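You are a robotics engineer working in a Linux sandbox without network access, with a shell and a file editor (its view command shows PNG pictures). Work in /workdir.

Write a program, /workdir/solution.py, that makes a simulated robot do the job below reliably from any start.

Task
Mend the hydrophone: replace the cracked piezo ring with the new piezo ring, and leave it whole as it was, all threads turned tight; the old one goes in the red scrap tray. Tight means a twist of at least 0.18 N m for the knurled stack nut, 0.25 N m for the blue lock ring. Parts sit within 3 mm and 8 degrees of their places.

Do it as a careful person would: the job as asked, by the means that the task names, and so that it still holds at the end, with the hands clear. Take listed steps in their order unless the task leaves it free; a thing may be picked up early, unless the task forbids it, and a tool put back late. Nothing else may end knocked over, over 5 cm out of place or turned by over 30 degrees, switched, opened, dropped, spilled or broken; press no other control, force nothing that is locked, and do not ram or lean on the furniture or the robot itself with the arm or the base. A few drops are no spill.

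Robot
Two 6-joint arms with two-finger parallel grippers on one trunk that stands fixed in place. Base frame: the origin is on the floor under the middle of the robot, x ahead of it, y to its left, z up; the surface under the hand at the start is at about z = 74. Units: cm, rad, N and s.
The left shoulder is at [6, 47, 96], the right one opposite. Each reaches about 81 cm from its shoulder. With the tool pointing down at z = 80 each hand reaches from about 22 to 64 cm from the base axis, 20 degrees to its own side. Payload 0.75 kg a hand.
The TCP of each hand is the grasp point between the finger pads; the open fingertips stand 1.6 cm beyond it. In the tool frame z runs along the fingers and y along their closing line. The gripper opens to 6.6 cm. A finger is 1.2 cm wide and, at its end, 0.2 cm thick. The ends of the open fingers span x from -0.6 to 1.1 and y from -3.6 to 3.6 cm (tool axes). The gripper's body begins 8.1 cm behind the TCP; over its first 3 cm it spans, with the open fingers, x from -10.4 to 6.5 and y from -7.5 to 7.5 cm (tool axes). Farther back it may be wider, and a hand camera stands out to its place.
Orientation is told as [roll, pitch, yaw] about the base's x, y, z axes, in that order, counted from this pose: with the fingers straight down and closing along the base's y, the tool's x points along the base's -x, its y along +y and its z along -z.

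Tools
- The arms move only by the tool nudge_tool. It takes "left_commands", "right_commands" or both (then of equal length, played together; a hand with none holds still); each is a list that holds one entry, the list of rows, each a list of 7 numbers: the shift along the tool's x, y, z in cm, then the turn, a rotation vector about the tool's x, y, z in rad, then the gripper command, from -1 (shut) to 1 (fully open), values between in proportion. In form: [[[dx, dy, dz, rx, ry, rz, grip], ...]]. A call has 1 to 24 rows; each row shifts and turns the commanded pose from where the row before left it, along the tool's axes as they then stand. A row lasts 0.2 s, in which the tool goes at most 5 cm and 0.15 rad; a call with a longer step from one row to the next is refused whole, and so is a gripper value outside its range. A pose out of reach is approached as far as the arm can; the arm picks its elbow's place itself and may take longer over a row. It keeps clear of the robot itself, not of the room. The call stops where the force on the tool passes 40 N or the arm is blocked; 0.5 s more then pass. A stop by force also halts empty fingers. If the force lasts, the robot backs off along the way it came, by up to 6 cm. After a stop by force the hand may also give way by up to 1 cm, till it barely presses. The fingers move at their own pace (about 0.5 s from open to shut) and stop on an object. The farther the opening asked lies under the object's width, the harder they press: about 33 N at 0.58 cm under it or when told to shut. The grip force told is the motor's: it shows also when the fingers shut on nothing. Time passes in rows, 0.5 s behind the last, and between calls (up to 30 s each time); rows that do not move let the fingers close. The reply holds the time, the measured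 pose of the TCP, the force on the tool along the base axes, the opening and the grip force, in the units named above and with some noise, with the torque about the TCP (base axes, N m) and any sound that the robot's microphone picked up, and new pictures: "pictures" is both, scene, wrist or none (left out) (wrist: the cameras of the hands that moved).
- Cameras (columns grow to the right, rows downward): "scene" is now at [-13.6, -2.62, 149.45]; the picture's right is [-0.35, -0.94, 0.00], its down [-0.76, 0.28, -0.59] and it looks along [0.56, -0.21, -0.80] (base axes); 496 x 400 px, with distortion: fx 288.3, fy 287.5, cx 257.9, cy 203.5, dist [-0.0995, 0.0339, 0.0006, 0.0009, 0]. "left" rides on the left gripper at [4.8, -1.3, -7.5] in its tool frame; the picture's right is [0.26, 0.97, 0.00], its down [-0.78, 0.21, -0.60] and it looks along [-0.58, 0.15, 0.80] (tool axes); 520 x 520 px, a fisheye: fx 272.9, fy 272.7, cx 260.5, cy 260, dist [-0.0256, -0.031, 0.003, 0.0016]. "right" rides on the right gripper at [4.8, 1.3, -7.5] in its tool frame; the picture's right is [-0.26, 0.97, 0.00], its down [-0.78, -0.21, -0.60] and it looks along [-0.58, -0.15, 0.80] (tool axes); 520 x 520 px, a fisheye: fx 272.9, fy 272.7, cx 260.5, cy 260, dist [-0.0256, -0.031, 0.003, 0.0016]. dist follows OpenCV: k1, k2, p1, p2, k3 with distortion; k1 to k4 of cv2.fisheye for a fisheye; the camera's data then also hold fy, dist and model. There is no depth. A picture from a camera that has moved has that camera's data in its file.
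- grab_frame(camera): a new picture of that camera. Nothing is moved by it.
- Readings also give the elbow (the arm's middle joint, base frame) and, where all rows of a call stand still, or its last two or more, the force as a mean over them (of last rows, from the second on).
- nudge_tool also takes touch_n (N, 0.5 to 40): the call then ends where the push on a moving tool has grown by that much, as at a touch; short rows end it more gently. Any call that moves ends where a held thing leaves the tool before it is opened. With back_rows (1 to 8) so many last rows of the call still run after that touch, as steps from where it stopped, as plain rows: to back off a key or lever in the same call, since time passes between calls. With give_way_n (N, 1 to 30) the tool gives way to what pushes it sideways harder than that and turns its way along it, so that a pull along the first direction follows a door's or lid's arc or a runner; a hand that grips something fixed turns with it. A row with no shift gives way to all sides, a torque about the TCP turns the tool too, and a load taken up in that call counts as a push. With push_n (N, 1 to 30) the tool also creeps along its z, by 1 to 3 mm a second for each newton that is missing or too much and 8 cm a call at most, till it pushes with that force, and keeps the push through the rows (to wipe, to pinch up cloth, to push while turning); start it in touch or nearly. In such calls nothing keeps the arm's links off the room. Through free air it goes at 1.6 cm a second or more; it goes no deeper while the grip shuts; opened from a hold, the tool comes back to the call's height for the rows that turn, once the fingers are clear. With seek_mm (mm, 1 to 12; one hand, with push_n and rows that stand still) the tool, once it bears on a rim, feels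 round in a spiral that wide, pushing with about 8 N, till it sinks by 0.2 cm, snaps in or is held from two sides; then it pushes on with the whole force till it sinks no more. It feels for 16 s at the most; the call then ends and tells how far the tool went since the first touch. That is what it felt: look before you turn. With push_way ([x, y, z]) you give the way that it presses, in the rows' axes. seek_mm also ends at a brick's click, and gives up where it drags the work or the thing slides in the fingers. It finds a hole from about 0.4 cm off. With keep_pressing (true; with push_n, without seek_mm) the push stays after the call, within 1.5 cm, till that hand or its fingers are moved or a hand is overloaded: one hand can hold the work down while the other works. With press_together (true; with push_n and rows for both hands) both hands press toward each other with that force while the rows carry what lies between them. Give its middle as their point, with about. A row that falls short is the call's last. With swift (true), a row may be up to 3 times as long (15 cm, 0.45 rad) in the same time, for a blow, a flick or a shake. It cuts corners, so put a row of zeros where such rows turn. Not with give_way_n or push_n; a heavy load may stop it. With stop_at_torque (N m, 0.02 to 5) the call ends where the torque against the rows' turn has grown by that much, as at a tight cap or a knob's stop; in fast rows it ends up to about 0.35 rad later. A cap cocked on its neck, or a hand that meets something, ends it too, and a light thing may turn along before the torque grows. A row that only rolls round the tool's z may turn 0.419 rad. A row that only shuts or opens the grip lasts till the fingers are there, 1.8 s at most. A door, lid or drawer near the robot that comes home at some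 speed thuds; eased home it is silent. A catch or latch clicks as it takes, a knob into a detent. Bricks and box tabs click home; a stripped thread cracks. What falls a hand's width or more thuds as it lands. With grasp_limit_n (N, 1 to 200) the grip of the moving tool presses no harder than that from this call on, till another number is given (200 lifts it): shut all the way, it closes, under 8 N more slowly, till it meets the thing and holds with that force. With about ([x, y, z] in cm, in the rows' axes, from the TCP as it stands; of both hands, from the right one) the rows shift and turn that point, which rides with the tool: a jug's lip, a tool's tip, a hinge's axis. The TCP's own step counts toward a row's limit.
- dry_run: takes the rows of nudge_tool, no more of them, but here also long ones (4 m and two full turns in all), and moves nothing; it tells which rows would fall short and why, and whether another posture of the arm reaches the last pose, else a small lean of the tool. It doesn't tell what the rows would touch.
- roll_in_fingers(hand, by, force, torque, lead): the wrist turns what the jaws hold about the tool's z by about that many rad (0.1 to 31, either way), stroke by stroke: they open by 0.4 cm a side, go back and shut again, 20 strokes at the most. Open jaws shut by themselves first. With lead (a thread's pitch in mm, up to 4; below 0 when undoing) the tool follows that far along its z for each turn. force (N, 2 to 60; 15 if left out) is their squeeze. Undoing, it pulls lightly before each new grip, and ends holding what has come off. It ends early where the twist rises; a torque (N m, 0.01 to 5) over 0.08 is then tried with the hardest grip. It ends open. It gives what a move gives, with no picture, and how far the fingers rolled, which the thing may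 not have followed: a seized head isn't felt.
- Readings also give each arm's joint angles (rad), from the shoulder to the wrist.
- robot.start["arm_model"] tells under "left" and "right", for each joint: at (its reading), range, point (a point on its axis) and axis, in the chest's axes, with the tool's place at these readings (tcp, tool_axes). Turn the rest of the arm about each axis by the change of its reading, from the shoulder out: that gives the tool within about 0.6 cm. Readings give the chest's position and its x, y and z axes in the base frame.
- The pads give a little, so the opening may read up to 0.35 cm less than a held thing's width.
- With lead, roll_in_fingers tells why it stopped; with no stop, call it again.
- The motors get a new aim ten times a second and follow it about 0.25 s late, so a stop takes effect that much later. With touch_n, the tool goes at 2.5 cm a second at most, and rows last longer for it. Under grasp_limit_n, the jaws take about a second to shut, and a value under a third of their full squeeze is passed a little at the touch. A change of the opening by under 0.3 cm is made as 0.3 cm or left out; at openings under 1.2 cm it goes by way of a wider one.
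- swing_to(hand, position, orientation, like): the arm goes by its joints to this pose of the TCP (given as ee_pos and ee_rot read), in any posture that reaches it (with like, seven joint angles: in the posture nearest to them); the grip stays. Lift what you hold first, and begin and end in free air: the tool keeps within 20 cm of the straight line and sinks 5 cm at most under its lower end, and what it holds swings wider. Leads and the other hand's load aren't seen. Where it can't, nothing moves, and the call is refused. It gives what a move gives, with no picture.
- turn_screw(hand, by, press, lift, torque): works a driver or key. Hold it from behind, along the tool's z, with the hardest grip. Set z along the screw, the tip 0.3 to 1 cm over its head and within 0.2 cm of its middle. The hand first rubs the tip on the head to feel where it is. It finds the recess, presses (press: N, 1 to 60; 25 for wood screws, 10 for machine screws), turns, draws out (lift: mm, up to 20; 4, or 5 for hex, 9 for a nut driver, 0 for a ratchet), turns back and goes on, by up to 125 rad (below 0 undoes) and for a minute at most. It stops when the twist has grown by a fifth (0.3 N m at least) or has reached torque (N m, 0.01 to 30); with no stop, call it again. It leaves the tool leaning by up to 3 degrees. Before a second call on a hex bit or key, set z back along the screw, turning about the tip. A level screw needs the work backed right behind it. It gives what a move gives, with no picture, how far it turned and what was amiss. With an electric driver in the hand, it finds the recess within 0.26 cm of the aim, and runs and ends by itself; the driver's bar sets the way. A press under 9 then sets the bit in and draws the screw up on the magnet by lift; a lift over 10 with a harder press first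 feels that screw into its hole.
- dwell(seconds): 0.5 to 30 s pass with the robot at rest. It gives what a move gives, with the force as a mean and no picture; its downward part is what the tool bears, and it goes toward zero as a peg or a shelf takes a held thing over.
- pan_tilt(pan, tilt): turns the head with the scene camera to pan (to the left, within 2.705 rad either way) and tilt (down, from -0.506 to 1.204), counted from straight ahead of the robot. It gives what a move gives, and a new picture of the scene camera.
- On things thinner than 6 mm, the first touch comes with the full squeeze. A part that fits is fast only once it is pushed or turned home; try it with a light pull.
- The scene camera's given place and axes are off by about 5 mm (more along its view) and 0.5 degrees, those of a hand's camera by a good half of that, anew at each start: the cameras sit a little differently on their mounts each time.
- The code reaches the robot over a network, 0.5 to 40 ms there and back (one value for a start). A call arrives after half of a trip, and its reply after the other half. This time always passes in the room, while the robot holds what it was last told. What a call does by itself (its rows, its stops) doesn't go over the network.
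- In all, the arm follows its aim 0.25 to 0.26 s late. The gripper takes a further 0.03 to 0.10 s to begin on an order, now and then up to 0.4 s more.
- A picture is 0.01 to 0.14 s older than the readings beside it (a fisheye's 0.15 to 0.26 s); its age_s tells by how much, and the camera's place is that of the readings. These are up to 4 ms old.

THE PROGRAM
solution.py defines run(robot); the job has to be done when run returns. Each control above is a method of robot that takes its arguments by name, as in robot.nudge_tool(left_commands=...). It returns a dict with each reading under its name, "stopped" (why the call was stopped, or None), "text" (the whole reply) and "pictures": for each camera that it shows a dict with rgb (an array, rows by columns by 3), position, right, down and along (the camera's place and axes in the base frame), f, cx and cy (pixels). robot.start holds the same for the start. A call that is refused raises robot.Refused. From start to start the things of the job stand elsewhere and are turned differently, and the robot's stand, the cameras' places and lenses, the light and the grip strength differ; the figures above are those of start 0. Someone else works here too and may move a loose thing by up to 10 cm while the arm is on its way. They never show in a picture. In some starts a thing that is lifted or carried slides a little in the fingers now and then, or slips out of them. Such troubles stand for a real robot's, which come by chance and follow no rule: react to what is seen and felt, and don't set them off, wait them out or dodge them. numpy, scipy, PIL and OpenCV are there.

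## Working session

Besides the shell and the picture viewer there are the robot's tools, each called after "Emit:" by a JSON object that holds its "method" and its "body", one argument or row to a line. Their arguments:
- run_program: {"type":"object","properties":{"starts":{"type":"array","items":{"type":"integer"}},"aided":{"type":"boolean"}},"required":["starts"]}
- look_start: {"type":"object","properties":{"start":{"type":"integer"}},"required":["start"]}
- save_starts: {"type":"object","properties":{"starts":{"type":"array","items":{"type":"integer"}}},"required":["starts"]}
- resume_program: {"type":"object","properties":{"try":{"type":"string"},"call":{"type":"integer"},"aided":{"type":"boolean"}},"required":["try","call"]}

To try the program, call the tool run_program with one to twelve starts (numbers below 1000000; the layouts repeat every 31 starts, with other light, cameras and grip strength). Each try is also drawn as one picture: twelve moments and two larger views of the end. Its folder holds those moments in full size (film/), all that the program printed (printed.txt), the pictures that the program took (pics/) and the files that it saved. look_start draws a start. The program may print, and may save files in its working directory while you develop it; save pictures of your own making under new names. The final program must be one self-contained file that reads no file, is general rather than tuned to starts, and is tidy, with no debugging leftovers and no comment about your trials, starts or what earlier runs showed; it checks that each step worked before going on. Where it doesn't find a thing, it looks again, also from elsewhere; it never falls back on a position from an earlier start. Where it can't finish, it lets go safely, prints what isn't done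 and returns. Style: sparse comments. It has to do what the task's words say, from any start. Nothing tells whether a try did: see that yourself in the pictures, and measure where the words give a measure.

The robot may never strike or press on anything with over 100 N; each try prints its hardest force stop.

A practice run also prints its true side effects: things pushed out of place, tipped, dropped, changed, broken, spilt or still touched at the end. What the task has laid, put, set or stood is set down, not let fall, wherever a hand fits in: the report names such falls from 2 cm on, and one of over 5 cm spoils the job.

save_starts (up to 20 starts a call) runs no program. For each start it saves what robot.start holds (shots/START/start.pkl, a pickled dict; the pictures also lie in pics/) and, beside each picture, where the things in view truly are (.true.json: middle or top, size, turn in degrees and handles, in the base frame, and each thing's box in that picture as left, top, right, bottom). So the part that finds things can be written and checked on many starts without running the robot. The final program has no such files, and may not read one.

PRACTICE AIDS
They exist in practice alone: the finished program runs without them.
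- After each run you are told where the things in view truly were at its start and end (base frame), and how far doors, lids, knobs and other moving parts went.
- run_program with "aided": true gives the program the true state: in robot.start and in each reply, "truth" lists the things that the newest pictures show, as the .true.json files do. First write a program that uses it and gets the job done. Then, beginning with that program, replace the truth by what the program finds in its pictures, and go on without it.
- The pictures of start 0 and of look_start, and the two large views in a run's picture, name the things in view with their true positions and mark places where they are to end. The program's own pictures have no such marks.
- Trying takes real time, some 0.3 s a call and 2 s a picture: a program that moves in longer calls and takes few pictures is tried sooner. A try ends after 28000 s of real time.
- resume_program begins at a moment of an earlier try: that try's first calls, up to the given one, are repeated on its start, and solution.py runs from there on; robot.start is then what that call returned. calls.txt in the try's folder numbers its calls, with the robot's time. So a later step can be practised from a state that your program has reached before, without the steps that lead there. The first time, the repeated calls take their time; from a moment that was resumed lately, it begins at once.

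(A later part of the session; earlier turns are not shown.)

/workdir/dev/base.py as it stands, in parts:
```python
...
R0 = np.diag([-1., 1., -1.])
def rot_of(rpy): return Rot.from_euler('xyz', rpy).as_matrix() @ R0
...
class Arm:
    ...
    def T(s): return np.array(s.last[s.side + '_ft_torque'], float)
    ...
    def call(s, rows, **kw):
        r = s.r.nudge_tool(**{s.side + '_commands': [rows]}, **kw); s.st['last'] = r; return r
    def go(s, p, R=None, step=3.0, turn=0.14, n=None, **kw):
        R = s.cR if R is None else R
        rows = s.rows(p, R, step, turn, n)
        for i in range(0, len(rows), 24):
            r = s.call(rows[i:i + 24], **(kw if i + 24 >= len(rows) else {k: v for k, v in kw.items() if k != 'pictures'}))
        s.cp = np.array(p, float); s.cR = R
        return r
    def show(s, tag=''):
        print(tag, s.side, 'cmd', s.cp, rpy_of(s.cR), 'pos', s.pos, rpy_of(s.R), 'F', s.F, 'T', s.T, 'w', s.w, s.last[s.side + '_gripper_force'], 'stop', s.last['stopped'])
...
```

Emit:
{"method": "run_program", "body": {
  "starts": [1],
  "aided": true
}}

```text
start 1: the program ran to its end; ended at 16 s after 18 calls; force stops 0; side effects: none; picture: runs/003_start1/film.png
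truly, at the start (base frame, cm): hydrophone body middle [45.4, -7.0, 79.5], turned -87.0 degrees; piezo ring middle [50.5, 6.1, 74.7], turned 87.0 degrees; yellow guard cage middle [44.7, -7.0, 82.7], turned -87.0 degrees; black hydrophone cap middle [44.7, -7.0, 82.3], turned -87.0 degrees; blue lock ring middle [44.7, -7.0, 78.9], turned -87.0 degrees; red scrap tray top [39.5, 2.8, 74.4], turned -177.0 degrees; red scrap tray middle [39.5, 2.8, 75.2], turned -177.0 degrees; yellow jack plug middle [33.1, 26.9, 74.7], turned 177.0 degrees; red jack plug middle [36.8, 26.9, 74.7], turned 177.0 degrees; white jack plug middle [29.4, 26.9, 74.7], turned 177.0 degrees; blue jack plug middle [40.5, 26.9, 74.7], turned 177.0 degrees; green jack plug middle [44.2, 26.9, 74.7], turned 177.0 degrees; microphone foot middle [38.1, -42.9, 76.4], turned -105.0 degrees; microphone foot middle [31.1, -42.9, 76.4], turned -80.0 degrees; microphone foot middle [45.1, -42.9, 76.4], turned -65.0 degrees; hydrophone leaflet middle [71.8, -10.1, 87.3], turned -97.0 degrees
truly, at the end (base frame, cm): hydrophone body middle [45.4, -7.0, 79.5], turned -87.0 degrees; piezo ring middle [50.5, 6.1, 74.7], turned 87.0 degrees; yellow guard cage middle [44.7, -7.0, 82.7], turned -87.0 degrees; black hydrophone cap middle [44.7, -7.0, 82.3], turned -87.0 degrees; blue lock ring middle [44.7, -7.0, 78.9], turned -87.0 degrees; red scrap tray top [39.5, 2.8, 74.4], turned -177.0 degrees; yellow jack plug middle [33.1, 26.9, 74.7], turned 177.0 degrees; red jack plug middle [36.8, 26.9, 74.7], turned 177.0 degrees; white jack plug middle [29.4, 26.9, 74.7], turned 177.0 degrees; red scrap tray middle [39.5, 2.8, 75.2], turned -177.0 degrees; blue jack plug middle [40.5, 26.9, 74.7], turned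 177.0 degrees; green jack plug middle [44.2, 26.9, 74.7], turned 177.0 degrees; microphone foot middle [31.1, -42.9, 76.4], turned -80.0 degrees; microphone foot middle [38.1, -42.9, 76.4], turned -105.0 degrees; microphone foot middle [45.1, -42.9, 76.4], turned -65.0 degrees; hydrophone leaflet middle [71.8, -10.1, 87.3], turned -97.0 degrees
.15  29.72 101.97] [0.008 0.018 0.   ] F [ 4.5 -4.4  1.5] T [0.01 0.1  0.07] w 6.6 0.0 stop None
 right cmd [ 56. -10.  97.] [ 0.   -0.55  0.  ] pos [ 55.98 -10.33  96.75] [-0.005 -0.541 -0.004] F [-8.8 -8.2 -1.7] T [-0.06  0.09  0.02] w 6.6 0.0 stop None
dict_keys(['stopped', 'text', 'taken', 'truth', 'pictures'])
 right cmd [62.  0. 94.] [ 0.   -0.55  0.  ] pos [58.12 -6.9  95.9 ] [-0.007 -0.546 -0.007] F [-6.6 -6.  -0.6] T [ 0.   -0.05 -0.11] w 6.6 0.0 stop None
dict_keys(['stopped', 'text', 'taken', 'truth', 'pictures'])
 right cmd [ 60. -20.  94.] [ 0.   -0.55  0.  ] pos [ 56.   -26.48  95.02] [-0.005 -0.536 -0.005] F [ 7.1  3.8 -1. ] T [-0.06  0.03 -0.06] w 6.6 0.1 stop None
dict_keys(['stopped', 'text', 'taken', 'truth', 'pictures'])
 right cmd [ 61. -10.  93.] [ 0.   -0.55  0.  ] pos [ 56.85 -16.61  94.85] [-0.002 -0.542  0.   ] F [-6.4 -6.  -0.3] T [0.05 0.02 0.08] w 6.6 0.1 stop None
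dict_keys(['stopped', 'text', 'taken', 'truth', 'pictures'])
 right cmd [44.7 -7.  97. ] [0. 0. 0.] pos [ 40.95 -13.87  98.09] [-0.016  0.01   0.   ] F [ 1.   2.2 -0.9] T [ 0.   -0.09  0.09] w 6.6 0.0 stop None
 right cmd [44.7 -7.  90. ] [0. 0. 0.] pos [ 41.09 -13.69  92.49] [ 0.003 -0.007 -0.002] F [0.1 0.8 2.3] T [-0.08  0.    0.02] w 6.6 0.1 stop None
 right cmd [37. -7. 90.] [0. 0. 0.] pos [ 33.39 -13.79  91.51] [-0.011  0.005  0.002] F [ 5.5  5.1 -1.2] T [-0.06  0.    0.11] w 6.6 0.0 stop None
 right cmd [37. -7. 80.] [ 0.  -0.4  0. ] pos [ 33.39 -13.4   82.43] [ 0.009 -0.409 -0.011] F [0.8 0.7 2.3] T [-0.03  0.04  0.03] w 6.6 0.0 stop None
t: 14.6
left_ee_pos: [34.01, 29.87, 101.87]
left_ee_rot: [0.009, 0.019, 0.0]
left_wrist_force: [3.2, -2.3, 1.0]
left_ft_torque: [0.05, 0.03, 0.05]
left_grip_width: 6.6
left_gripper_force: 0.1
left_joint angles: [0.548, -0.077, 0.0, 1.799, 0.002, 1.442, 0.546]
left_elbow: [9.11, 45.12, 126.4]
right_ee_pos: [33.39, -13.4, 82.43]
right_ee_rot: [0.009, -0.409, -0.011]
right_wrist_force: [0.8, 0.7, 2.3]
right_ft_torque: [-0.03, 0.04, 0.03]
right_grip_width: 6.6
right_gripper_force: 0.0
right_joint angles: [1.044, 0.393, 0.0, 1.937, -0.574, 0.677, 1.48]
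right_elbow: [14.5, -32.3, 121.38]
right joints allow a turn about the tool's z of: [1.571, -4.538]
chest position: [-0.01, 0.01, 96.0]
chest axes: [[1.0, 0.0, 0.0], [0.0, 1.0, 0.0], [0.0, 0.0, 1.0]]
head pan, tilt: [0.059, 0.932]
taken
 right cmd [37. -7. 95.] [0. 0. 0.] pos [ 32.58 -13.99  95.86] [-0.021  0.     0.   ] F [-1.  -0.2 -2.8] T [-0.03 -0.07 -0.09] w 6.6 0.0 stop None
```

```bash
cd /workdir; ls runs/003_start1 runs/003_start1/pics; cat runs/003_start1/calls.txt | head -30; head -c 2500 runs/003_start1/printed.txt; python3 -c "
import pickle,cv2,numpy as np
o=pickle.load(open('runs/003_start1/out.pkl','rb'))
ims=[r['pictures']['right']['rgb'][:,:,::-1] for r in o]
cv2.imwrite('/tmp/a.png',np.vstack([np.hstack(ims[:4]),np.hstack(ims[4:])]))
"
```

```text
runs/003_start1:
calls.txt
film
film.png
out.pkl
pics
printed.txt
solution.py

runs/003_start1/pics:
000_left.json
000_left.png
000_right.json
000_right.png
000_scene.json
000_scene.png
003_right.json
003_right.png
006_right.json
006_right.png
008_right.json
008_right.png
010_right.json
010_right.png
013_right.json
013_right.png
015_right.json
015_right.png
017_right.json
017_right.png
019_right.json
019_right.png
1 2.2 s nudge_tool
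2 4.4 s nudge_tool
3 4.4 s grab_frame
4 5.3 s nudge_tool
5 5.3 s grab_frame
6 7.3 s nudge_tool
7 7.4 s grab_frame
8 8.9 s nudge_tool
9 8.9 s grab_frame
10 10.7 s nudge_tool
11 10.7 s grab_frame
12 11.8 s nudge_tool
13 11.8 s grab_frame
14 12.9 s nudge_tool
15 13.0 s grab_frame
16 14.6 s nudge_tool
17 14.6 s grab_frame
18 16.2 s nudge_tool
dict_keys(['stopped', 'text', 't', 'left_ee_pos', 'left_ee_rot', 'left_wrist_force', 'left_ft_torque', 'left_grip_width', 'left_gripper_force', 'left_joint angles', 'left_elbow', 'right_ee_pos', 'right_ee_rot', 'right_wrist_force', 'right_ft_torque', 'right_grip_width', 'right_gripper_force', 'right_joint angles', 'right_elbow', 'chest position', 'chest axes', 'head pan, tilt', 'truth', 'pictures', 'arm_model'])
[{'name': 'hydrophone body', 'centre': [45.4, -7.0, 79.5], 'size': [5.2, 6.7, 11.0], 'yaw': -87.0, 'tilt': 0, 'foot_top_z': [74.0, 84.9]}, {'name': 'piezo ring', 'centre': [50.5, 6.1, 74.7], 'size': [2.8, 2.7, 1.4], 'yaw': 87.0, 'tilt': 0, 'foot_top_z': [74.0, 75.4]}, {'name': 'yellow guard cage', 'centre': [44.7, -7.0, 82.7], 'size': [4.8, 4.8, 7.8], 'yaw': -87.0, 'tilt': 0, 'foot_top_z': [78.8, 86.6]}, {'name': 'black hydrophone cap', 'centre': [44.7, -7.0, 82.3], 'size': [3.7, 3.7, 7.0], 'yaw': -87.0, 'tilt': 0, 'foot_top_z': [78.8, 85.8]}, {'name': 'blue lock ring', 'centre': [44.7, -7.0, 78.9], 'size': [5.7, 5.7, 1.4], 'yaw': -87.0, 'tilt': 0, 'foot_top_z': [78.2, 79.6]}, {'name': 'red scrap tray', 'top': [39.5, 2.8, 74.4], 'size': [10.4, 7.9], 'yaw': -177.0}, {'name': 'red scrap tray', 'centre': [39.5, 2.8, 75.2], 'size': [11.0, 8.5, 2.4], 'yaw': -177.0, 'tilt': 0, 'foot_top_z': [74.0, 76.4]}, {'name': 'yellow jack plug', 'centre': [33.1, 26.9, 74.7], 'size': [1.4, 1.4, 7.3], 'yaw': 177.0, 'tilt': 90, 'foot_top_z': [74.0,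 75.4]}, {'name': 'red jack plug', 'centre': [36.8, 26.9, 74.7], 'size': [1.4, 1.4, 7.3], 'yaw': 177.0, 'tilt': 90, 'foot_top_z': [74.0, 75.4]}, {'name': 'white jack plug', 'centre': [29.4, 26.9, 74.7], 'size': [1.4, 1.4, 7.3], 'yaw': 177.0, 'tilt': 90, 'foot_top_z': [74.0, 75.4]}, {'name': 'blue jack plug', 'centre': [40.5, 26.9, 74.7], 'size': [1.4, 1.4, 7.3], 'yaw': 177.0, 'tilt': 90, 'foot_top_z': [74.0, 75.4]}, {'name': 'green jack plug', 'centre':
['Refused', 'start']
 left cmd [ 34.  30. 102.] [ 0.019  0.014 -0.003] pos [ 34.15  29.72 101.97] [0.008 0.018 0.   ] F [ 4.5 -4.4  1.5] T [0.01 0.1  0.07] w 6.6 0.0 stop None
 right cmd [ 56. -10.  97.] [ 0.   -0.55  0.  ] pos [ 55.98 -10.33  96.75] [-0.005 -0.541 -0.004] F [-8.8 -8.2 -1.7] T [-0.06  0.09  0.02] w 6.6 0.0 stop None
dict_keys(['stopped', 'text', 'taken', 'truth', 'pictures'])
 right cmd [62.  0. 94.] [ 0.   -0.55  0.  ] pos [58.12 -6.9  95.9 ] [-0.007 -0.546 -0.007] F [-6.6 -6.  -0.6] T [ 0.   -0.05 -0.11] w 6.6 0.0 stop None
dict_keys(['stopped', 'text', 'tak
```

View /tmp/a.png

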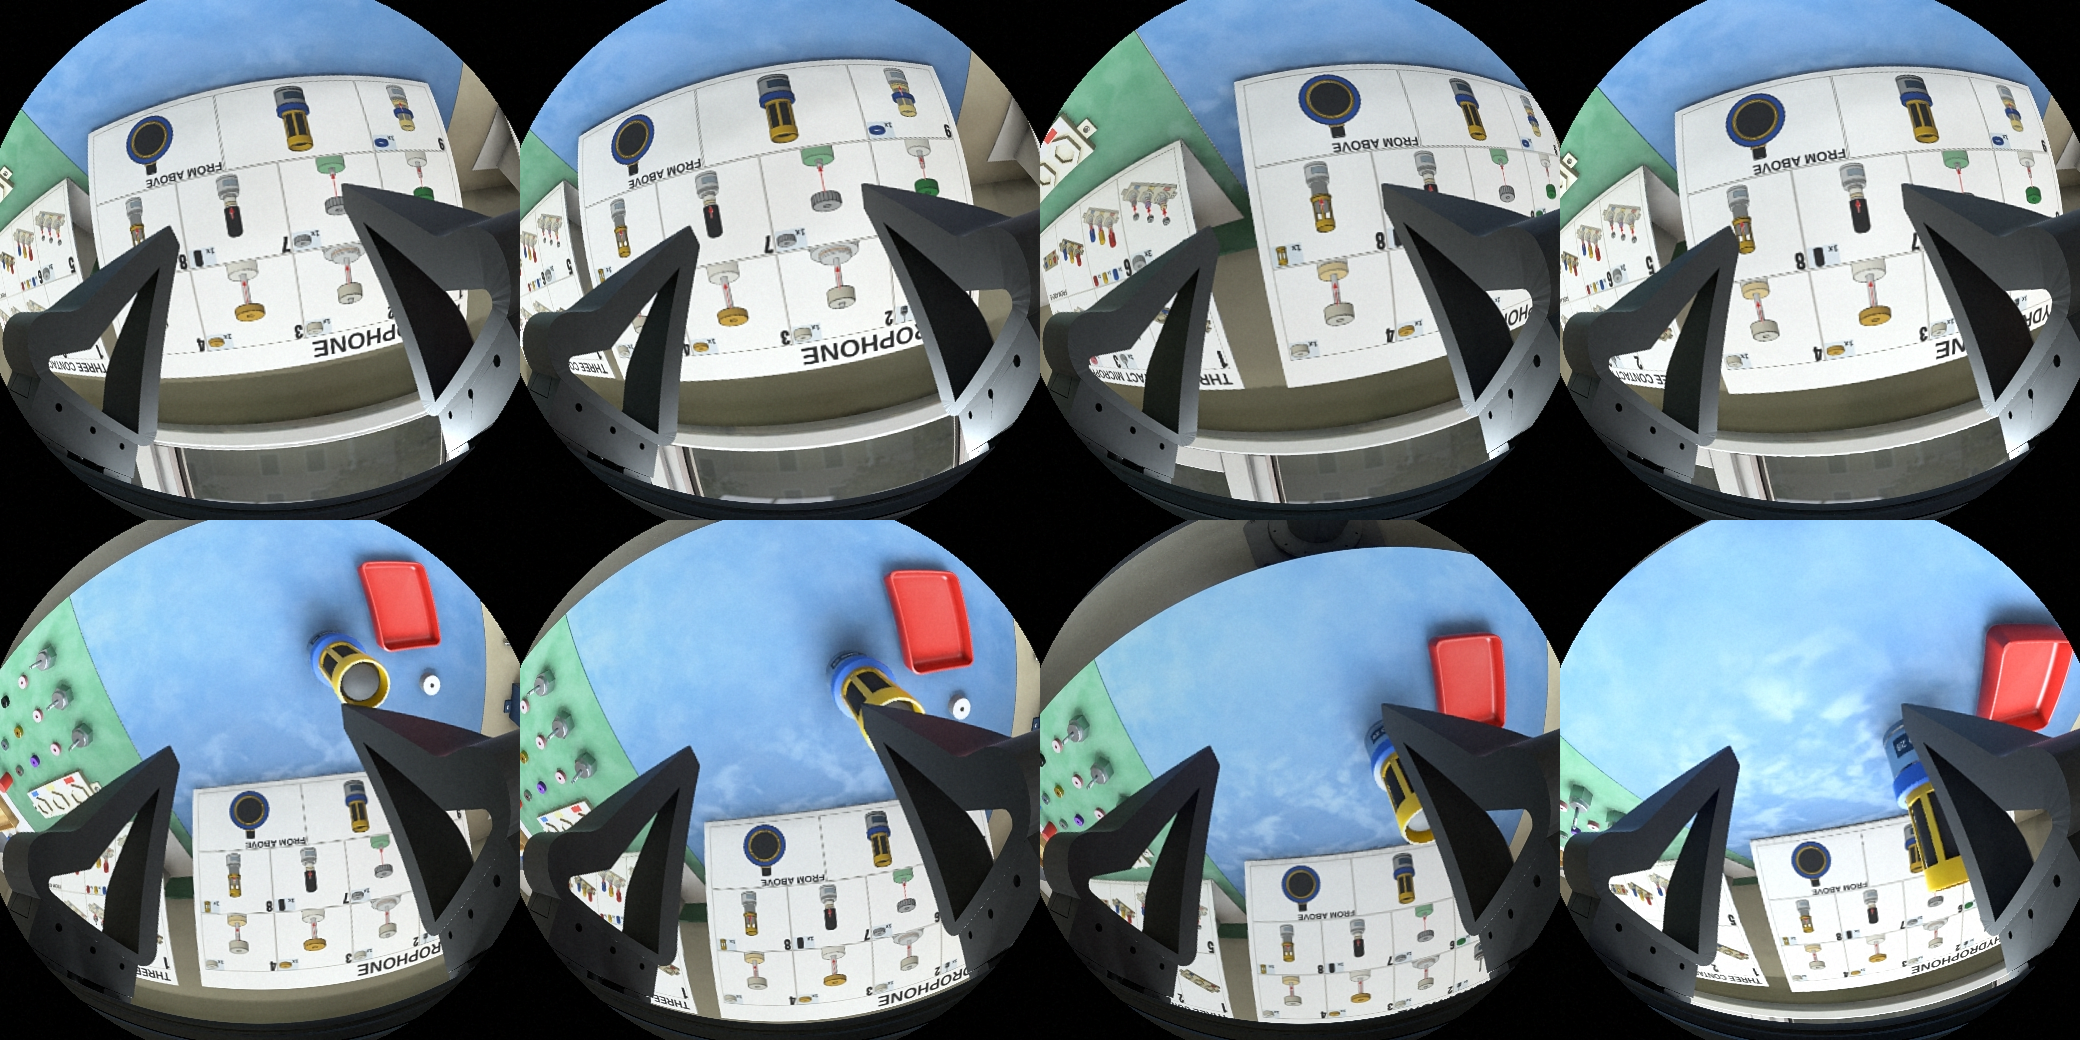

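```bash
cd /workdir; python3 -c "
import pickle,cv2,numpy as np
o=pickle.load(open('runs/003_start1/out.pkl','rb'))
ims=[r['pictures']['right']['rgb'][:,:,::-1] for r in o]
a=cv2.resize(cv2.rotate(ims[1][50:390,60:470],cv2.ROTATE_180),None,fx=3.5,fy=3.5,interpolation=cv2.INTER_CUBIC)
cv2.imwrite('/tmp/a.png',a)
"
```

```text
(no output)
```

View /tmp/a.png

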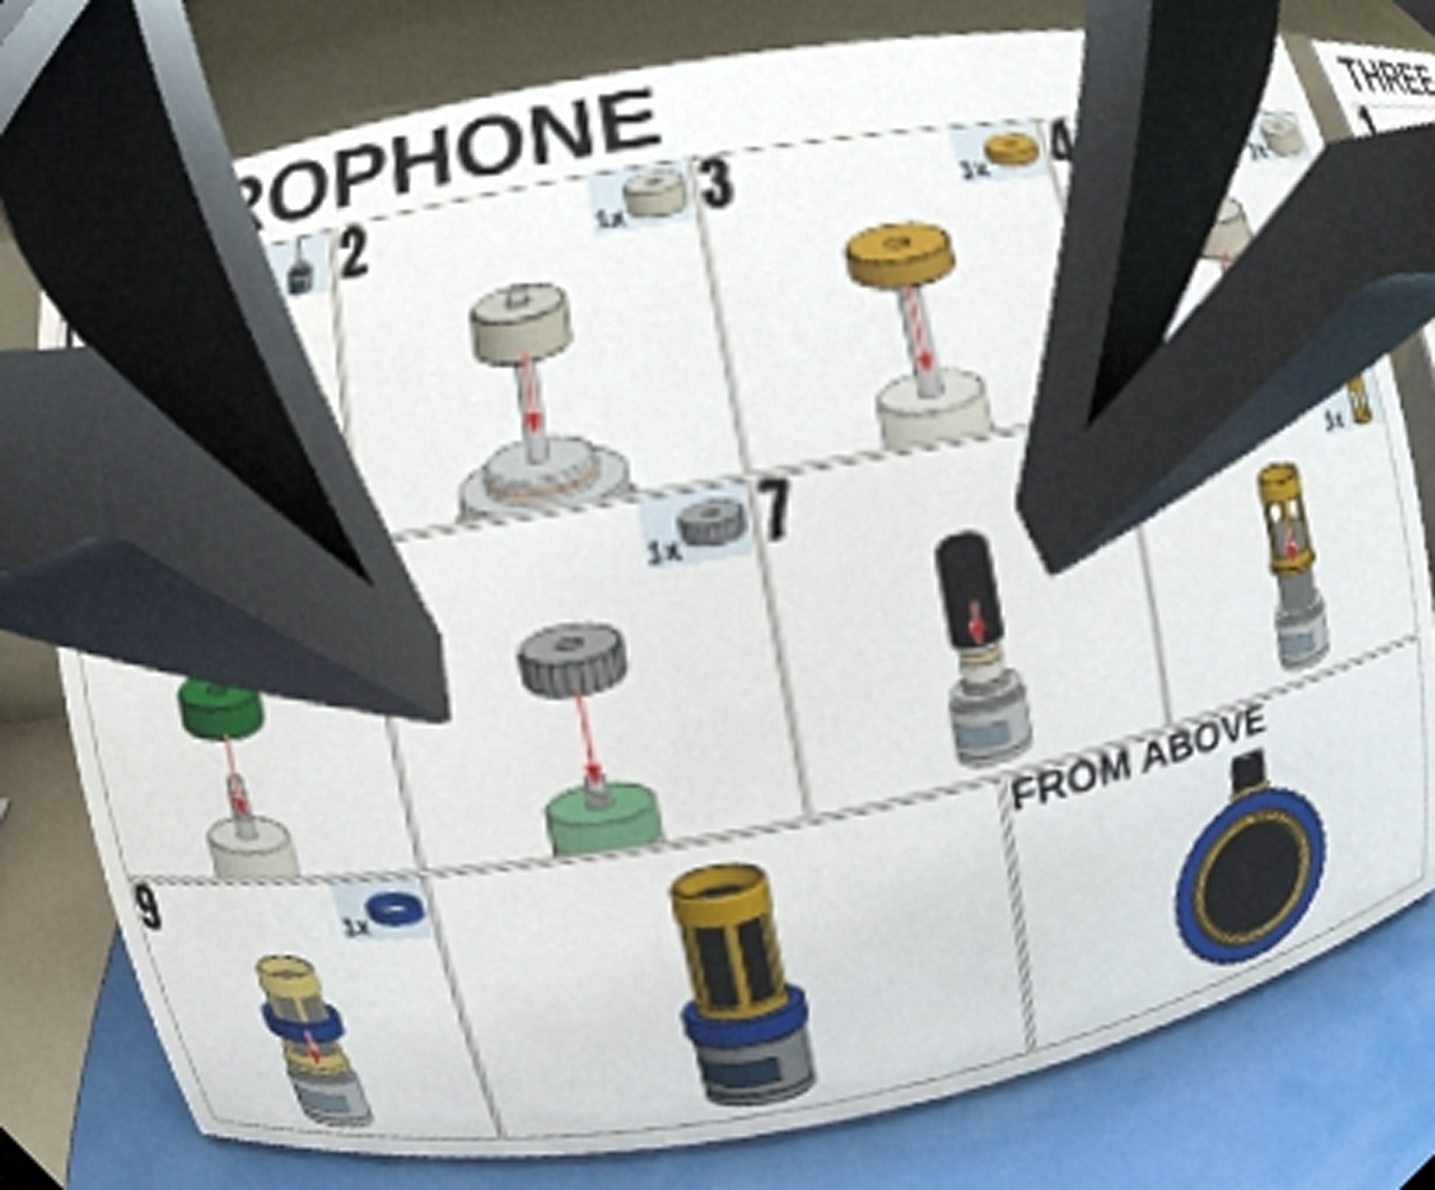

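```bash
cd /workdir; ls runs/003_start1/film; python3 -c "
import cv2,glob
for f in sorted(glob.glob('runs/003_start1/film/*.png'))[:20]: print(f,cv2.imread(f).shape)
print(cv2.imread('runs/003_start1/film.png').shape)"
```

```text
00_0s.png
01_0s.png
02_5s.png
03_5s.png
04_5s.png
05_11s.png
06_11s.png
07_16s.png
08_16s.png
09_16s.png
10_16s.png
11_16s.png
runs/003_start1/film/00_0s.png (400, 640, 3)
runs/003_start1/film/01_0s.png (400, 640, 3)
runs/003_start1/film/02_5s.png (400, 640, 3)
runs/003_start1/film/03_5s.png (400, 640, 3)
runs/003_start1/film/04_5s.png (400, 640, 3)
runs/003_start1/film/05_11s.png (400, 640, 3)
runs/003_start1/film/06_11s.png (400, 640, 3)
runs/003_start1/film/07_16s.png (400, 640, 3)
runs/003_start1/film/08_16s.png (400, 640, 3)
runs/003_start1/film/09_16s.png (400, 640, 3)
runs/003_start1/film/10_16s.png (400, 640, 3)
runs/003_start1/film/11_16s.png (400, 640, 3)
(1000, 1280, 3)
```

View /workdir/runs/003_start1/film.png

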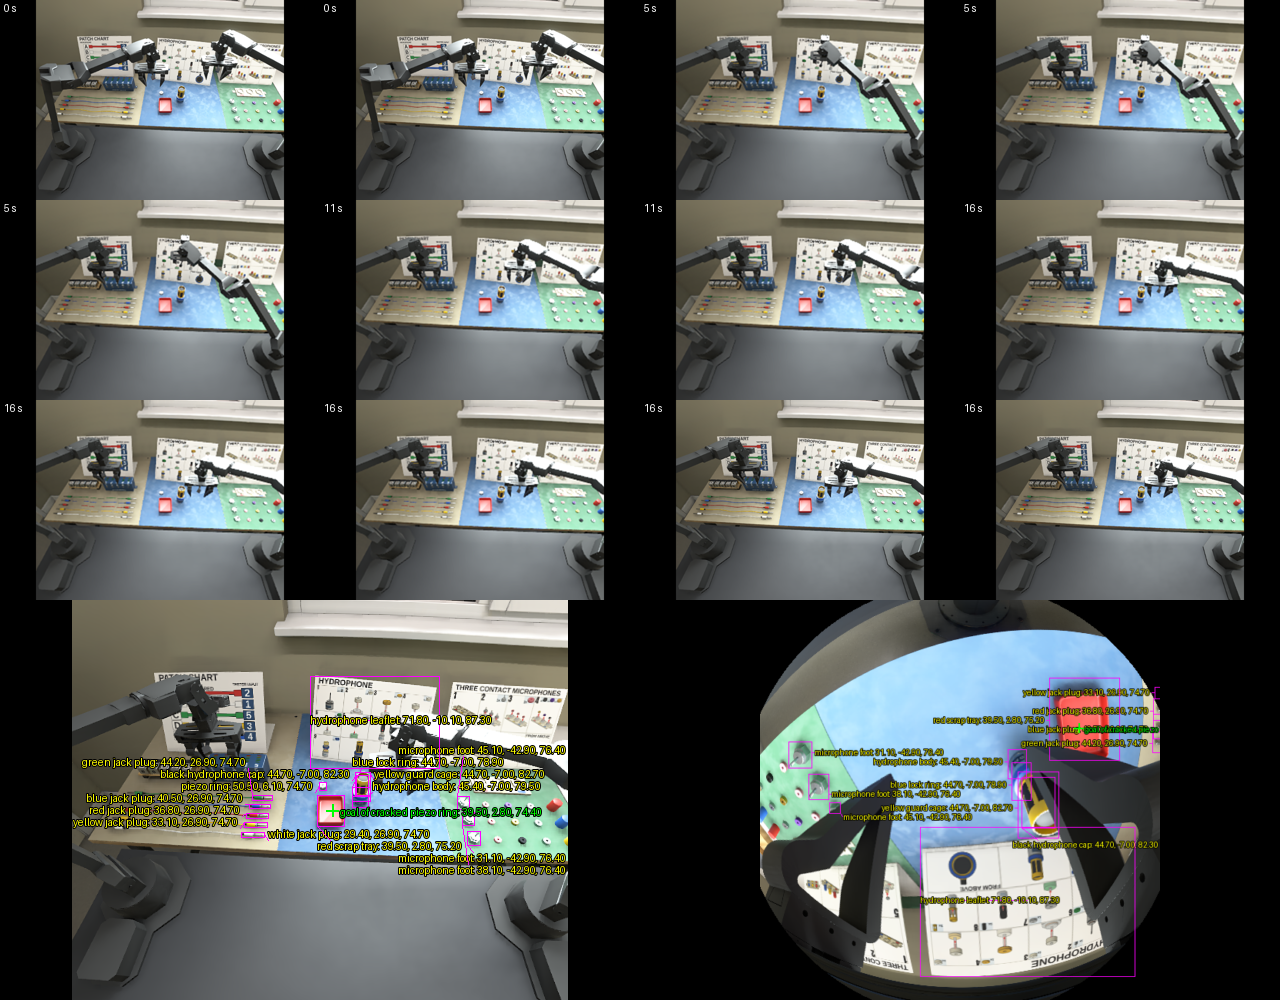

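```bash
cd /workdir; cat >> dev/base.py <<'EOF'
class Kin:
    def __init__(s, start, side):
        m = start['arm_model'][side]
        s.idx = [i for i, a in enumerate(m['axis']) if np.linalg.norm(a) > 0.5]
        C = np.array(start['chest axes'], float).T; c = np.array(start['chest position'], float)
        s.q0 = np.array(m['at'])[s.idx]
        s.pt = np.array(m['point'])[s.idx] @ C.T + c
        ax = np.array(m['axis'])[s.idx] @ C.T; s.ax = ax / np.linalg.norm(ax, axis=1)[:, None]
        s.tcp = C @ np.array(m['tcp']) + c
        s.Rt = Rot.from_matrix(C @ np.array(m['tool_axes']).T).as_matrix()
        s.lim = np.array(m['range'])[s.idx]
    def fk(s, q, jac=False):
        R = np.eye(3); t = np.zeros(3); A = []; P = []
        for a, p, d in zip(s.ax, s.pt, q - s.q0):
            A.append(R @ a); P.append(R @ p + t)
            Q = cv2.Rodrigues(a * d)[0]
            t = R @ (p - Q @ p) + t; R = R @ Q
        p = R @ s.tcp + t; Rt = R @ s.Rt
        if not jac: return p, Rt
        A = np.array(A); P = np.array(P)
        return p, Rt, np.vstack([np.cross(A, p - P).T, A.T]), P
    def ik(s, p, R, q):
        q = np.array(q, float); W = np.array([1, 1, 1, 30, 30, 30.])
        for _ in range(60):
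            pp, RR, J, _ = s.fk(q, True)
            e = np.r_[p - pp, Rot.from_matrix(R @ RR.T).as_rotvec()] * W
            if np.linalg.norm(e) < 1e-4: break
            Jw = J * W[:, None]
            dq = np.linalg.solve(Jw.T @ Jw + 0.05 * np.eye(6), Jw.T @ e)
            q = q + dq * min(1, 0.3 / np.abs(dq).max())
        return q, np.linalg.norm(e)
class Logged:
    def __init__(s, robot):
        s._r = robot; s.start = robot.start; s.Refused = robot.Refused; s.log = [('start', {}, robot.start)]
    def __getattr__(s, name):
        f = getattr(s._r, name)
        def g(**kw):
            r = f(**kw); s.log.append((name, kw, r)); return r
        return g
    def save(s): pickle.dump(s.log, open('log.pkl', 'wb'))
EOF
cat > dev/e2.py <<'EOF'
def run(robot):
    robot = Logged(robot)
    st = {'last': robot.start}
    rng = np.random.default_rng(0)
    A = {'left': Arm(robot, 'left', st), 'right': Arm(robot, 'right', st)}
    try:
        for side, sg in (('right', -1), ('left', 1)):
            a = A[side]; o = A['left' if side == 'right' else 'right']
            o.go([30, -sg * 38, 102], rot_of([0, 0, 0]))
            for i in range(22):
                while True:
                    p = np.array([rng.uniform(28, 48), sg * rng.uniform(-2, 22), rng.uniform(91, 99)])
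                    R = rot_of([0, 0, -sg * 0.8]) @ R0.T @ rot_of([rng.uniform(-.1, .1), rng.uniform(-.3, .1), 0]) @ Rot.from_rotvec([0, 0, rng.uniform(-1, 1)]).as_matrix()
                    if np.linalg.norm(p - 20 * R[:, 2] - [6, sg * 47, 96]) < 57: break
                a.go(p, R); a.show()
                a.call([[0, 0, 0, 0, 0, 0, 1]] * 2, pictures='wrist'); a.show()
                for k in range(3):
                    d = rng.normal(size=3) * 0.25
                    a.go(a.cp + d)
    finally:
        robot.save()
EOF
cat dev/base.py dev/e2.py > solution.py
```

```text
(no output)
```

Emit:
{"method": "run_program", "body": {
  "starts": [1,4],
  "aided": true
}}

```text
start 1: the program ran to its end; ended at 222 s after 222 calls; force stops 0; side effects: none; picture: runs/004_start1/film.png
truly, at the start (base frame, cm): hydrophone body middle [45.4, -7.0, 79.5], turned -87.0 degrees; piezo ring middle [50.5, 6.1, 74.7], turned 87.0 degrees; yellow guard cage middle [44.7, -7.0, 82.7], turned -87.0 degrees; black hydrophone cap middle [44.7, -7.0, 82.3], turned -87.0 degrees; blue lock ring middle [44.7, -7.0, 78.9], turned -87.0 degrees; red scrap tray top [39.5, 2.8, 74.4], turned -177.0 degrees; red scrap tray middle [39.5, 2.8, 75.2], turned -177.0 degrees; yellow jack plug middle [33.1, 26.9, 74.7], turned 177.0 degrees; red jack plug middle [36.8, 26.9, 74.7], turned 177.0 degrees; white jack plug middle [29.4, 26.9, 74.7], turned 177.0 degrees; blue jack plug middle [40.5, 26.9, 74.7], turned 177.0 degrees; green jack plug middle [44.2, 26.9, 74.7], turned 177.0 degrees; microphone foot middle [38.1, -42.9, 76.4], turned -105.0 degrees; microphone foot middle [31.1, -42.9, 76.4], turned -80.0 degrees; microphone foot middle [45.1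, -42.9, 76.4], turned -65.0 degrees; hydrophone leaflet middle [71.8, -10.1, 87.3], turned -97.0 degrees
truly, at the end (base frame, cm): hydrophone body middle [45.4, -7.0, 79.5], turned -87.0 degrees; piezo ring middle [50.5, 6.1, 74.7], turned 87.0 degrees; yellow guard cage middle [44.7, -7.0, 82.7], turned -87.0 degrees; black hydrophone cap middle [44.7, -7.0, 82.3], turned -87.0 degrees; blue lock ring middle [44.7, -7.0, 78.9], turned -87.0 degrees; red scrap tray top [39.5, 2.8, 74.4], turned -177.0 degrees; white jack plug middle [29.4, 26.9, 74.7], turned 177.0 degrees; yellow jack plug middle [33.1, 26.9, 74.7], turned 177.0 degrees; red jack plug middle [36.8, 26.9, 74.7], turned 177.0 degrees; blue jack plug middle [40.5, 26.9, 74.7], turned 177.0 degrees; red scrap tray middle [39.5, 2.8, 75.2], turned -177.0 degrees; green jack plug middle [44.2, 26.9, 74.7], turned 177.0 degrees; microphone foot middle [31.1, -42.9, 76.4], turned -80.0 degrees; microphone foot middle [38.1, -42.9, 76.4], turned -105.0 degrees; pink piezo washer middle [31.1, -51.1, 74.4], turned -90.0 degrees; microphone foot middle [45.1, -42.9, 76.4], turned -65.0 degrees
6  8.3 -2.8] T [-0.01 -0.08 -0.09] w 6.6 0.1 stop None
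 left cmd [32.618  1.452 96.991] [-0.06  -0.118 -0.068] pos [32.8   1.72 97.24] [-0.057 -0.124 -0.073] F [-4.1  8.6 -2.8] T [-0.02 -0.07 -0.1 ] w 6.6 0.1 stop None
 left cmd [32.838 15.57  95.209] [ 0.099 -0.187 -1.323] pos [32.91 15.25 95.03] [ 0.098 -0.185 -1.319] F [ 4.1 -6.   0.2] T [0.1  0.01 0.1 ] w 6.6 0.1 stop None
 left cmd [32.838 15.57  95.209] [ 0.099 -0.187 -1.323] pos [32.89 15.3  95.03] [ 0.097 -0.185 -1.323] F [ 4.1 -5.2  0. ] T [0.08 0.06 0.05] w 6.6 0.0 stop None
 left cmd [35.534  9.861 94.78 ] [ 0.199 -0.134 -1.509] pos [35.7  10.18 94.92] [ 0.192 -0.141 -1.494] F [-3.   5.9 -1.3] T [-0.11  0.02  0.12] w 6.6 0.1 stop None
 left cmd [35.534  9.861 94.78 ] [ 0.199 -0.134 -1.509] pos [35.75 10.13 94.96] [ 0.194 -0.14  -1.496] F [-4.3  5.8 -2. ] T [-0.1   0.02  0.09] w 6.6 0.1 stop None
 left cmd [30.597  6.786 94.047] [-0.08  -0.172 -0.638] pos [30.79  7.03 94.32] [-0.077 -0.18  -0.642] F [0.1 2.2 0.5] T [ 0.1   0.05 -0.08] w 6.6 0.0 stop None
 left cmd [30.597  6.786 94.047] [-0.08  -0.172 -0.638] pos [30.78  7.01 94.32] [-0.078 -0.18  -0.641] F [-0.8  2.7  1.4] T [ 0.15  0.03 -0.06] w 6.6 0.1 stop None
 left cmd [43.907  5.964 92.965] [-0.037 -0.113 -0.094] pos [43.67  5.75 92.99] [-0.042 -0.112 -0.103] F [-7.1  8.2 -1.9] T [-0.09 -0.03 -0.09] w 6.6 0.1 stop None
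 left cmd [43.907  5.964 92.965] [-0.037 -0.113 -0.094] pos [43.71  5.76 92.91] [-0.039 -0.112 -0.101] F [-7.   7.7 -1.1] T [-0.09 -0.01 -0.06] w 6.6 0.1 stop None
 left cmd [31.477 16.292 97.836] [-0.091 -0.076 -0.59 ] pos [31.29 16.08 97.43] [-0.094 -0.072 -0.594] F [ 3.8 -5.9  0.8] T [0.08 0.06 0.05] w 6.6 0.1 stop None
 left cmd [31.477 16.292 97.836] [-0.091 -0.076 -0.59 ] pos [31.25 16.15 97.37] [-0.094 -0.07  -0.594] F [ 4.8 -5.9  0.5] T [0.14 0.05 0.05] w 6.6 0.1 stop None
 left cmd [43.642  4.521 95.526] [-0.161 -0.154  0.147] pos [43.82  4.68 95.7 ] [-0.161 -0.148  0.141] F [-6.3  8.5 -2.2] T [-0.01 -0.01 -0.12] w 6.6 0.0 stop None
 left cmd [43.642  4.521 95.526] [-0.161 -0.154  0.147] pos [43.87  4.63 95.72] [-0.161 -0.148  0.143] F [-6.1  9.6 -2. ] T [-0.1  -0.04 -0.07] w 6.6 0.0 stop None
 left cmd [30.733 15.942 94.759] [-0.023 -0.027 -1.49 ] pos [31.06 15.74 94.63] [-0.026 -0.028 -1.473] F [ 4.4 -5.2 -0.7] T [-0.1  -0.02  0.11] w 6.6 0.1 stop None
 left cmd [30.733 15.942 94.759] [-0.023 -0.027 -1.49 ] pos [31.04 15.77 94.62] [-0.026 -0.028 -1.475] F [ 4.3 -4.7 -0.9] T [-0.11 -0.05  0.07] w 6.6 0.1 stop None

start 4: the program ran to its end; ended at 227 s after 222 calls; force stops 0; side effects: none; picture: runs/004_start4/film.png
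truly, at the start (base frame, cm): hydrophone body middle [37.8, 8.5, 79.5], turned -102.0 degrees; piezo ring middle [50.9, 2.1, 74.7], turned -35.0 degrees; yellow guard cage middle [37.1, 8.7, 82.7], turned -102.0 degrees; black hydrophone cap middle [37.1, 8.7, 82.3], turned -102.0 degrees; blue lock ring middle [37.1, 8.7, 78.9], turned -102.0 degrees; red scrap tray top [42.4, -5.7, 74.4], turned -95.0 degrees; red scrap tray middle [42.4, -5.7, 75.2], turned -95.0 degrees; blue jack plug middle [40.5, 26.9, 74.7], turned 177.0 degrees; red jack plug middle [36.8, 26.9, 74.7], turned 177.0 degrees; green jack plug middle [44.2, 26.9, 74.7], turned 177.0 degrees; yellow jack plug middle [33.1, 26.9, 74.7], turned 177.0 degrees; white jack plug middle [29.4, 26.9, 74.7], turned 177.0 degrees; hydrophone leaflet middle [70.7, 2.3, 87.3], turned -99.0 degrees; microphone foot middle [31.1, -42.9, 76.4], turned -80.0 degrees; microphone foot middle [38.1, -42.9, 76.4], turned -105.0 degrees; microphone foot middle [45.1, -42.9, 76.4], turned -65.0 degrees
truly, at the end (base frame, cm): hydrophone body middle [37.8, 8.5, 79.5], turned -102.0 degrees; piezo ring middle [50.9, 2.1, 74.7], turned -35.0 degrees; yellow guard cage middle [37.1, 8.7, 82.7], turned -102.0 degrees; black hydrophone cap middle [37.1, 8.7, 82.3], turned -102.0 degrees; blue lock ring middle [37.1, 8.7, 78.9], turned -102.0 degrees; red scrap tray top [42.4, -5.7, 74.4], turned -95.0 degrees; white jack plug middle [29.4, 26.9, 74.7], turned 177.0 degrees; yellow jack plug middle [33.1, 26.9, 74.7], turned 177.0 degrees; red jack plug middle [36.8, 26.9, 74.7], turned 177.0 degrees; blue jack plug middle [40.5, 26.9, 74.7], turned 177.0 degrees; green jack plug middle [44.2, 26.9, 74.7], turned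 177.0 degrees; microphone foot middle [31.1, -42.9, 76.4], turned -80.0 degrees; microphone foot middle [38.1, -42.9, 76.4], turned -105.0 degrees; pink piezo washer middle [31.1, -51.1, 74.4], turned -90.0 degrees; red scrap tray middle [42.4, -5.7, 75.2], turned -95.0 degrees; microphone foot middle [45.1, -42.9, 76.4], turned -65.0 degrees
-0.04 -0.08] w 6.59 0.0 stop None
 left cmd [32.618  1.452 96.991] [-0.06  -0.118 -0.068] pos [32.74  1.71 96.91] [-0.047 -0.122 -0.075] F [-4.5  9.7 -3. ] T [-0.02 -0.06 -0.11] w 6.59 0.1 stop None
 left cmd [32.838 15.57  95.209] [ 0.099 -0.187 -1.323] pos [32.91 15.48 94.89] [ 0.099 -0.176 -1.325] F [ 3.9 -6.9 -0.2] T [0.03 0.   0.03] w 6.59 0.0 stop None
 left cmd [32.838 15.57  95.209] [ 0.099 -0.187 -1.323] pos [32.87 15.52 94.88] [ 0.099 -0.176 -1.326] F [ 3.6 -5.4  0.9] T [0.05 0.03 0.1 ] w 6.59 0.0 stop None
 left cmd [35.534  9.861 94.78 ] [ 0.199 -0.134 -1.509] pos [35.48 10.34 94.7 ] [ 0.196 -0.127 -1.496] F [-4.3  5.6 -1.3] T [-0.08 -0.01  0.12] w 6.59 0.0 stop None
 left cmd [35.534  9.861 94.78 ] [ 0.199 -0.134 -1.509] pos [35.53 10.3  94.65] [ 0.199 -0.128 -1.501] F [-3.7  4.3 -1. ] T [-0.01  0.14  0.16] w 6.59 0.2 stop None
 left cmd [30.597  6.786 94.047] [-0.08  -0.172 -0.638] pos [30.78  7.27 93.95] [-0.063 -0.169 -0.649] F [-4.3  6.8 -1. ] T [-0.06 -0.06 -0.09] w 6.59 0.0 stop None
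 left cmd [30.597  6.786 94.047] [-0.08  -0.172 -0.638] pos [30.74  7.23 93.96] [-0.066 -0.167 -0.646] F [-4.3  6.7 -0.2] T [ 0.04 -0.04 -0.05] w 6.59 0.0 stop None
 left cmd [43.907  5.964 92.965] [-0.037 -0.113 -0.094] pos [43.64  6.   92.94] [-0.028 -0.11  -0.106] F [-6.8  9.3 -1. ] T [ 0.01  0.03 -0.1 ] w 6.59 0.0 stop None
 left cmd [43.907  5.964 92.965] [-0.037 -0.113 -0.094] pos [43.67  6.   92.94] [-0.03  -0.11  -0.101] F [-5.8  7.8 -0.9] T [ 0.02  0.09 -0.09] w 6.59 0.0 stop None
 left cmd [31.477 16.292 97.836] [-0.091 -0.076 -0.59 ] pos [31.8  16.22 97.5 ] [-0.082 -0.075 -0.583] F [ 4.4 -4.7  0.8] T [ 0.09 -0.03  0.08] w 6.59 0.1 stop None
 left cmd [31.477 16.292 97.836] [-0.091 -0.076 -0.59 ] pos [31.74 16.28 97.45] [-0.082 -0.075 -0.586] F [ 4.  -5.   2.1] T [0.07 0.02 0.05] w 6.59 0.2 stop None
 left cmd [43.642  4.521 95.526] [-0.161 -0.154  0.147] pos [43.76  5.08 95.46] [-0.15  -0.155  0.145] F [-6.8  9.3 -1.9] T [ 0.02  0.03 -0.08] w 6.59 0.1 stop None
 left cmd [43.642  4.521 95.526] [-0.161 -0.154  0.147] pos [43.76  5.03 95.48] [-0.15  -0.155  0.145] F [-8.3  9.  -2.2] T [-0.02 -0.07 -0.05] w 6.59 0.1 stop None
 left cmd [30.733 15.942 94.759] [-0.023 -0.027 -1.49 ] pos [31.16 15.77 94.46] [-0.019 -0.019 -1.478] F [ 5.1 -4.9  1.1] T [-0.1   0.    0.11] w 6.59 0.1 stop None
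 left cmd [30.733 15.942 94.759] [-0.023 -0.027 -1.49 ] pos [31.12 15.82 94.45] [-0.019 -0.018 -1.482] F [ 4.9 -6.3  0.3] T [-0.09 -0.03  0.09] w 6.59 0.1 stop None
```

```bash
cd /workdir; cat > dev/an1.py <<'EOF'
import sys; sys.path.insert(0,'/workdir/dev')
from base import *
import matplotlib; matplotlib.use('Agg'); import matplotlib.pyplot as plt
fig,ax=plt.subplots(4,6,figsize=(18,10))
for ri,run in enumerate(['004_start1','004_start4']):
  log=pickle.load(open(f'/workdir/runs/{run}/log.pkl','rb'))
  s=log[0][2]
  for si,side in enumerate(['right','left']):
    K=Kin(s,side)
    cp=np.array(s[side+'_ee_pos']);cR=rot_of(s[side+'_ee_rot']); qp=K.q0.copy()
    E=[];D=[];FK=[];TAU=[]
    for name,kw,r in log[1:]:
        rows=kw.get(side+'_commands')
        if not rows: continue
        for row in rows[0]:
            cp=cp+cR@np.array(row[:3]); cR=cR@Rot.from_rotvec(row[3:6]).as_matrix()
        q=np.array(r[side+'_joint angles'])[K.idx]
        p,R,J,_=K.fk(q,True)
        FK.append(np.r_[p-r[side+'_ee_pos'],Rot.from_matrix(R@rot_of(r[side+'_ee_rot']).T).as_rotvec()])
        qc,e=K.ik(cp,cR,q)
        E.append(qc-q);D.append(q-qp);qp=q
        J[:3]/=100
        TAU.append(J.T@np.r_[r[side+'_wrist_force'],r[side+'_ft_torque']])
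    E=np.array(E);D=np.array(D);FK=np.array(FK);TAU=np.array(TAU)
    print(run,side,'fk err',FK.mean(0),FK.std(0))
    for j in range(6):
        a=ax[ri*2+si,j]; a.scatter(E[:,j],TAU[:,j],c=np.clip(D[:,j],-.01,.01),cmap='coolwarm',s=8); a.grid()
plt.tight_layout(); plt.savefig('/tmp/a.png',dpi=80)
EOF
python3 dev/an1.py
```

```text
Traceback (most recent call last):
  File "/workdir/dev/an1.py", line 3, in <module>
    import matplotlib; matplotlib.use('Agg'); import matplotlib.pyplot as plt
    ^^^^^^^^^^^^^^^^^
ModuleNotFoundError: No module named 'matplotlib'
```

```bash
cd /workdir; pip list 2>/dev/null | head -30; cat > dev/plot.py <<'EOF'
import numpy as np, cv2
def scatter(x,y,c=None,w=260,h=200,line=False,title=''):
    im=np.full((h,w,3),255,np.uint8); x=np.asarray(x,float); y=np.asarray(y,float)
    x0,x1,y0,y1=x.min(),x.max()+1e-9,y.min(),y.max()+1e-9
    f=lambda a,b:(int(10+(a-x0)/(x1-x0)*(w-20)),int(h-22-(b-y0)/(y1-y0)*(h-40)))
    cv2.line(im,f(0,y0),f(0,y1),(200,200,200)); cv2.line(im,f(x0,0),f(x1,0),(200,200,200))
    for i in range(len(x)):
        col=(0,0,0) if c is None else ((0,0,255) if c[i]>0 else (255,0,0) if c[i]<0 else (0,160,0))
        cv2.circle(im,f(x[i],y[i]),2,col,-1)
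        if line and i: cv2.line(im,f(x[i-1],y[i-1]),f(x[i],y[i]),(120,120,120))
    cv2.putText(im,'x %.4g..%.4g %s'%(x0,x1,title),(2,h-5),0,.4,(0,0,0)); cv2.putText(im,'y %.4g..%.4g'%(y0,y1),(2,12),0,.4,(0,0,0))
    cv2.rectangle(im,(0,0),(w-1,h-1),(0,0,0)); return im
def grid(ims,n,path='/tmp/a.png'):
    ims=list(ims)
    while len(ims)%n: ims.append(np.zeros_like(ims[0]))
    cv2.imwrite(path,np.vstack([np.hstack(ims[i:i+n]) for i in range(0,len(ims),n)]))
EOF
sed -i 's/^import matplotlib.*/from plot import */; s/^fig,ax=.*/ims=[]/; s/a=ax\[ri.*/ims.append(scatter(np.round(E[:,j],4),TAU[:,j],np.round(D[:,j]*400)))/; s/^plt.tight.*/grid(ims,6)/' dev/an1.py; python3 dev/an1.py
```

```text
004_start1 right fk err [-0.007  0.015  0.007  0.    -0.    -0.   ] [0.025 0.027 0.03  0.001 0.001 0.001]
004_start1 left fk err [ 0.001  0.011  0.01  -0.    -0.     0.   ] [0.026 0.025 0.037 0.001 0.001 0.001]
004_start4 right fk err [ 0.004 -0.01   0.    -0.    -0.    -0.   ] [0.026 0.025 0.032 0.001 0.001 0.001]
004_start4 left fk err [ 0.016 -0.009 -0.004  0.    -0.     0.   ] [0.03  0.026 0.032 0.001 0.001 0.001]
```

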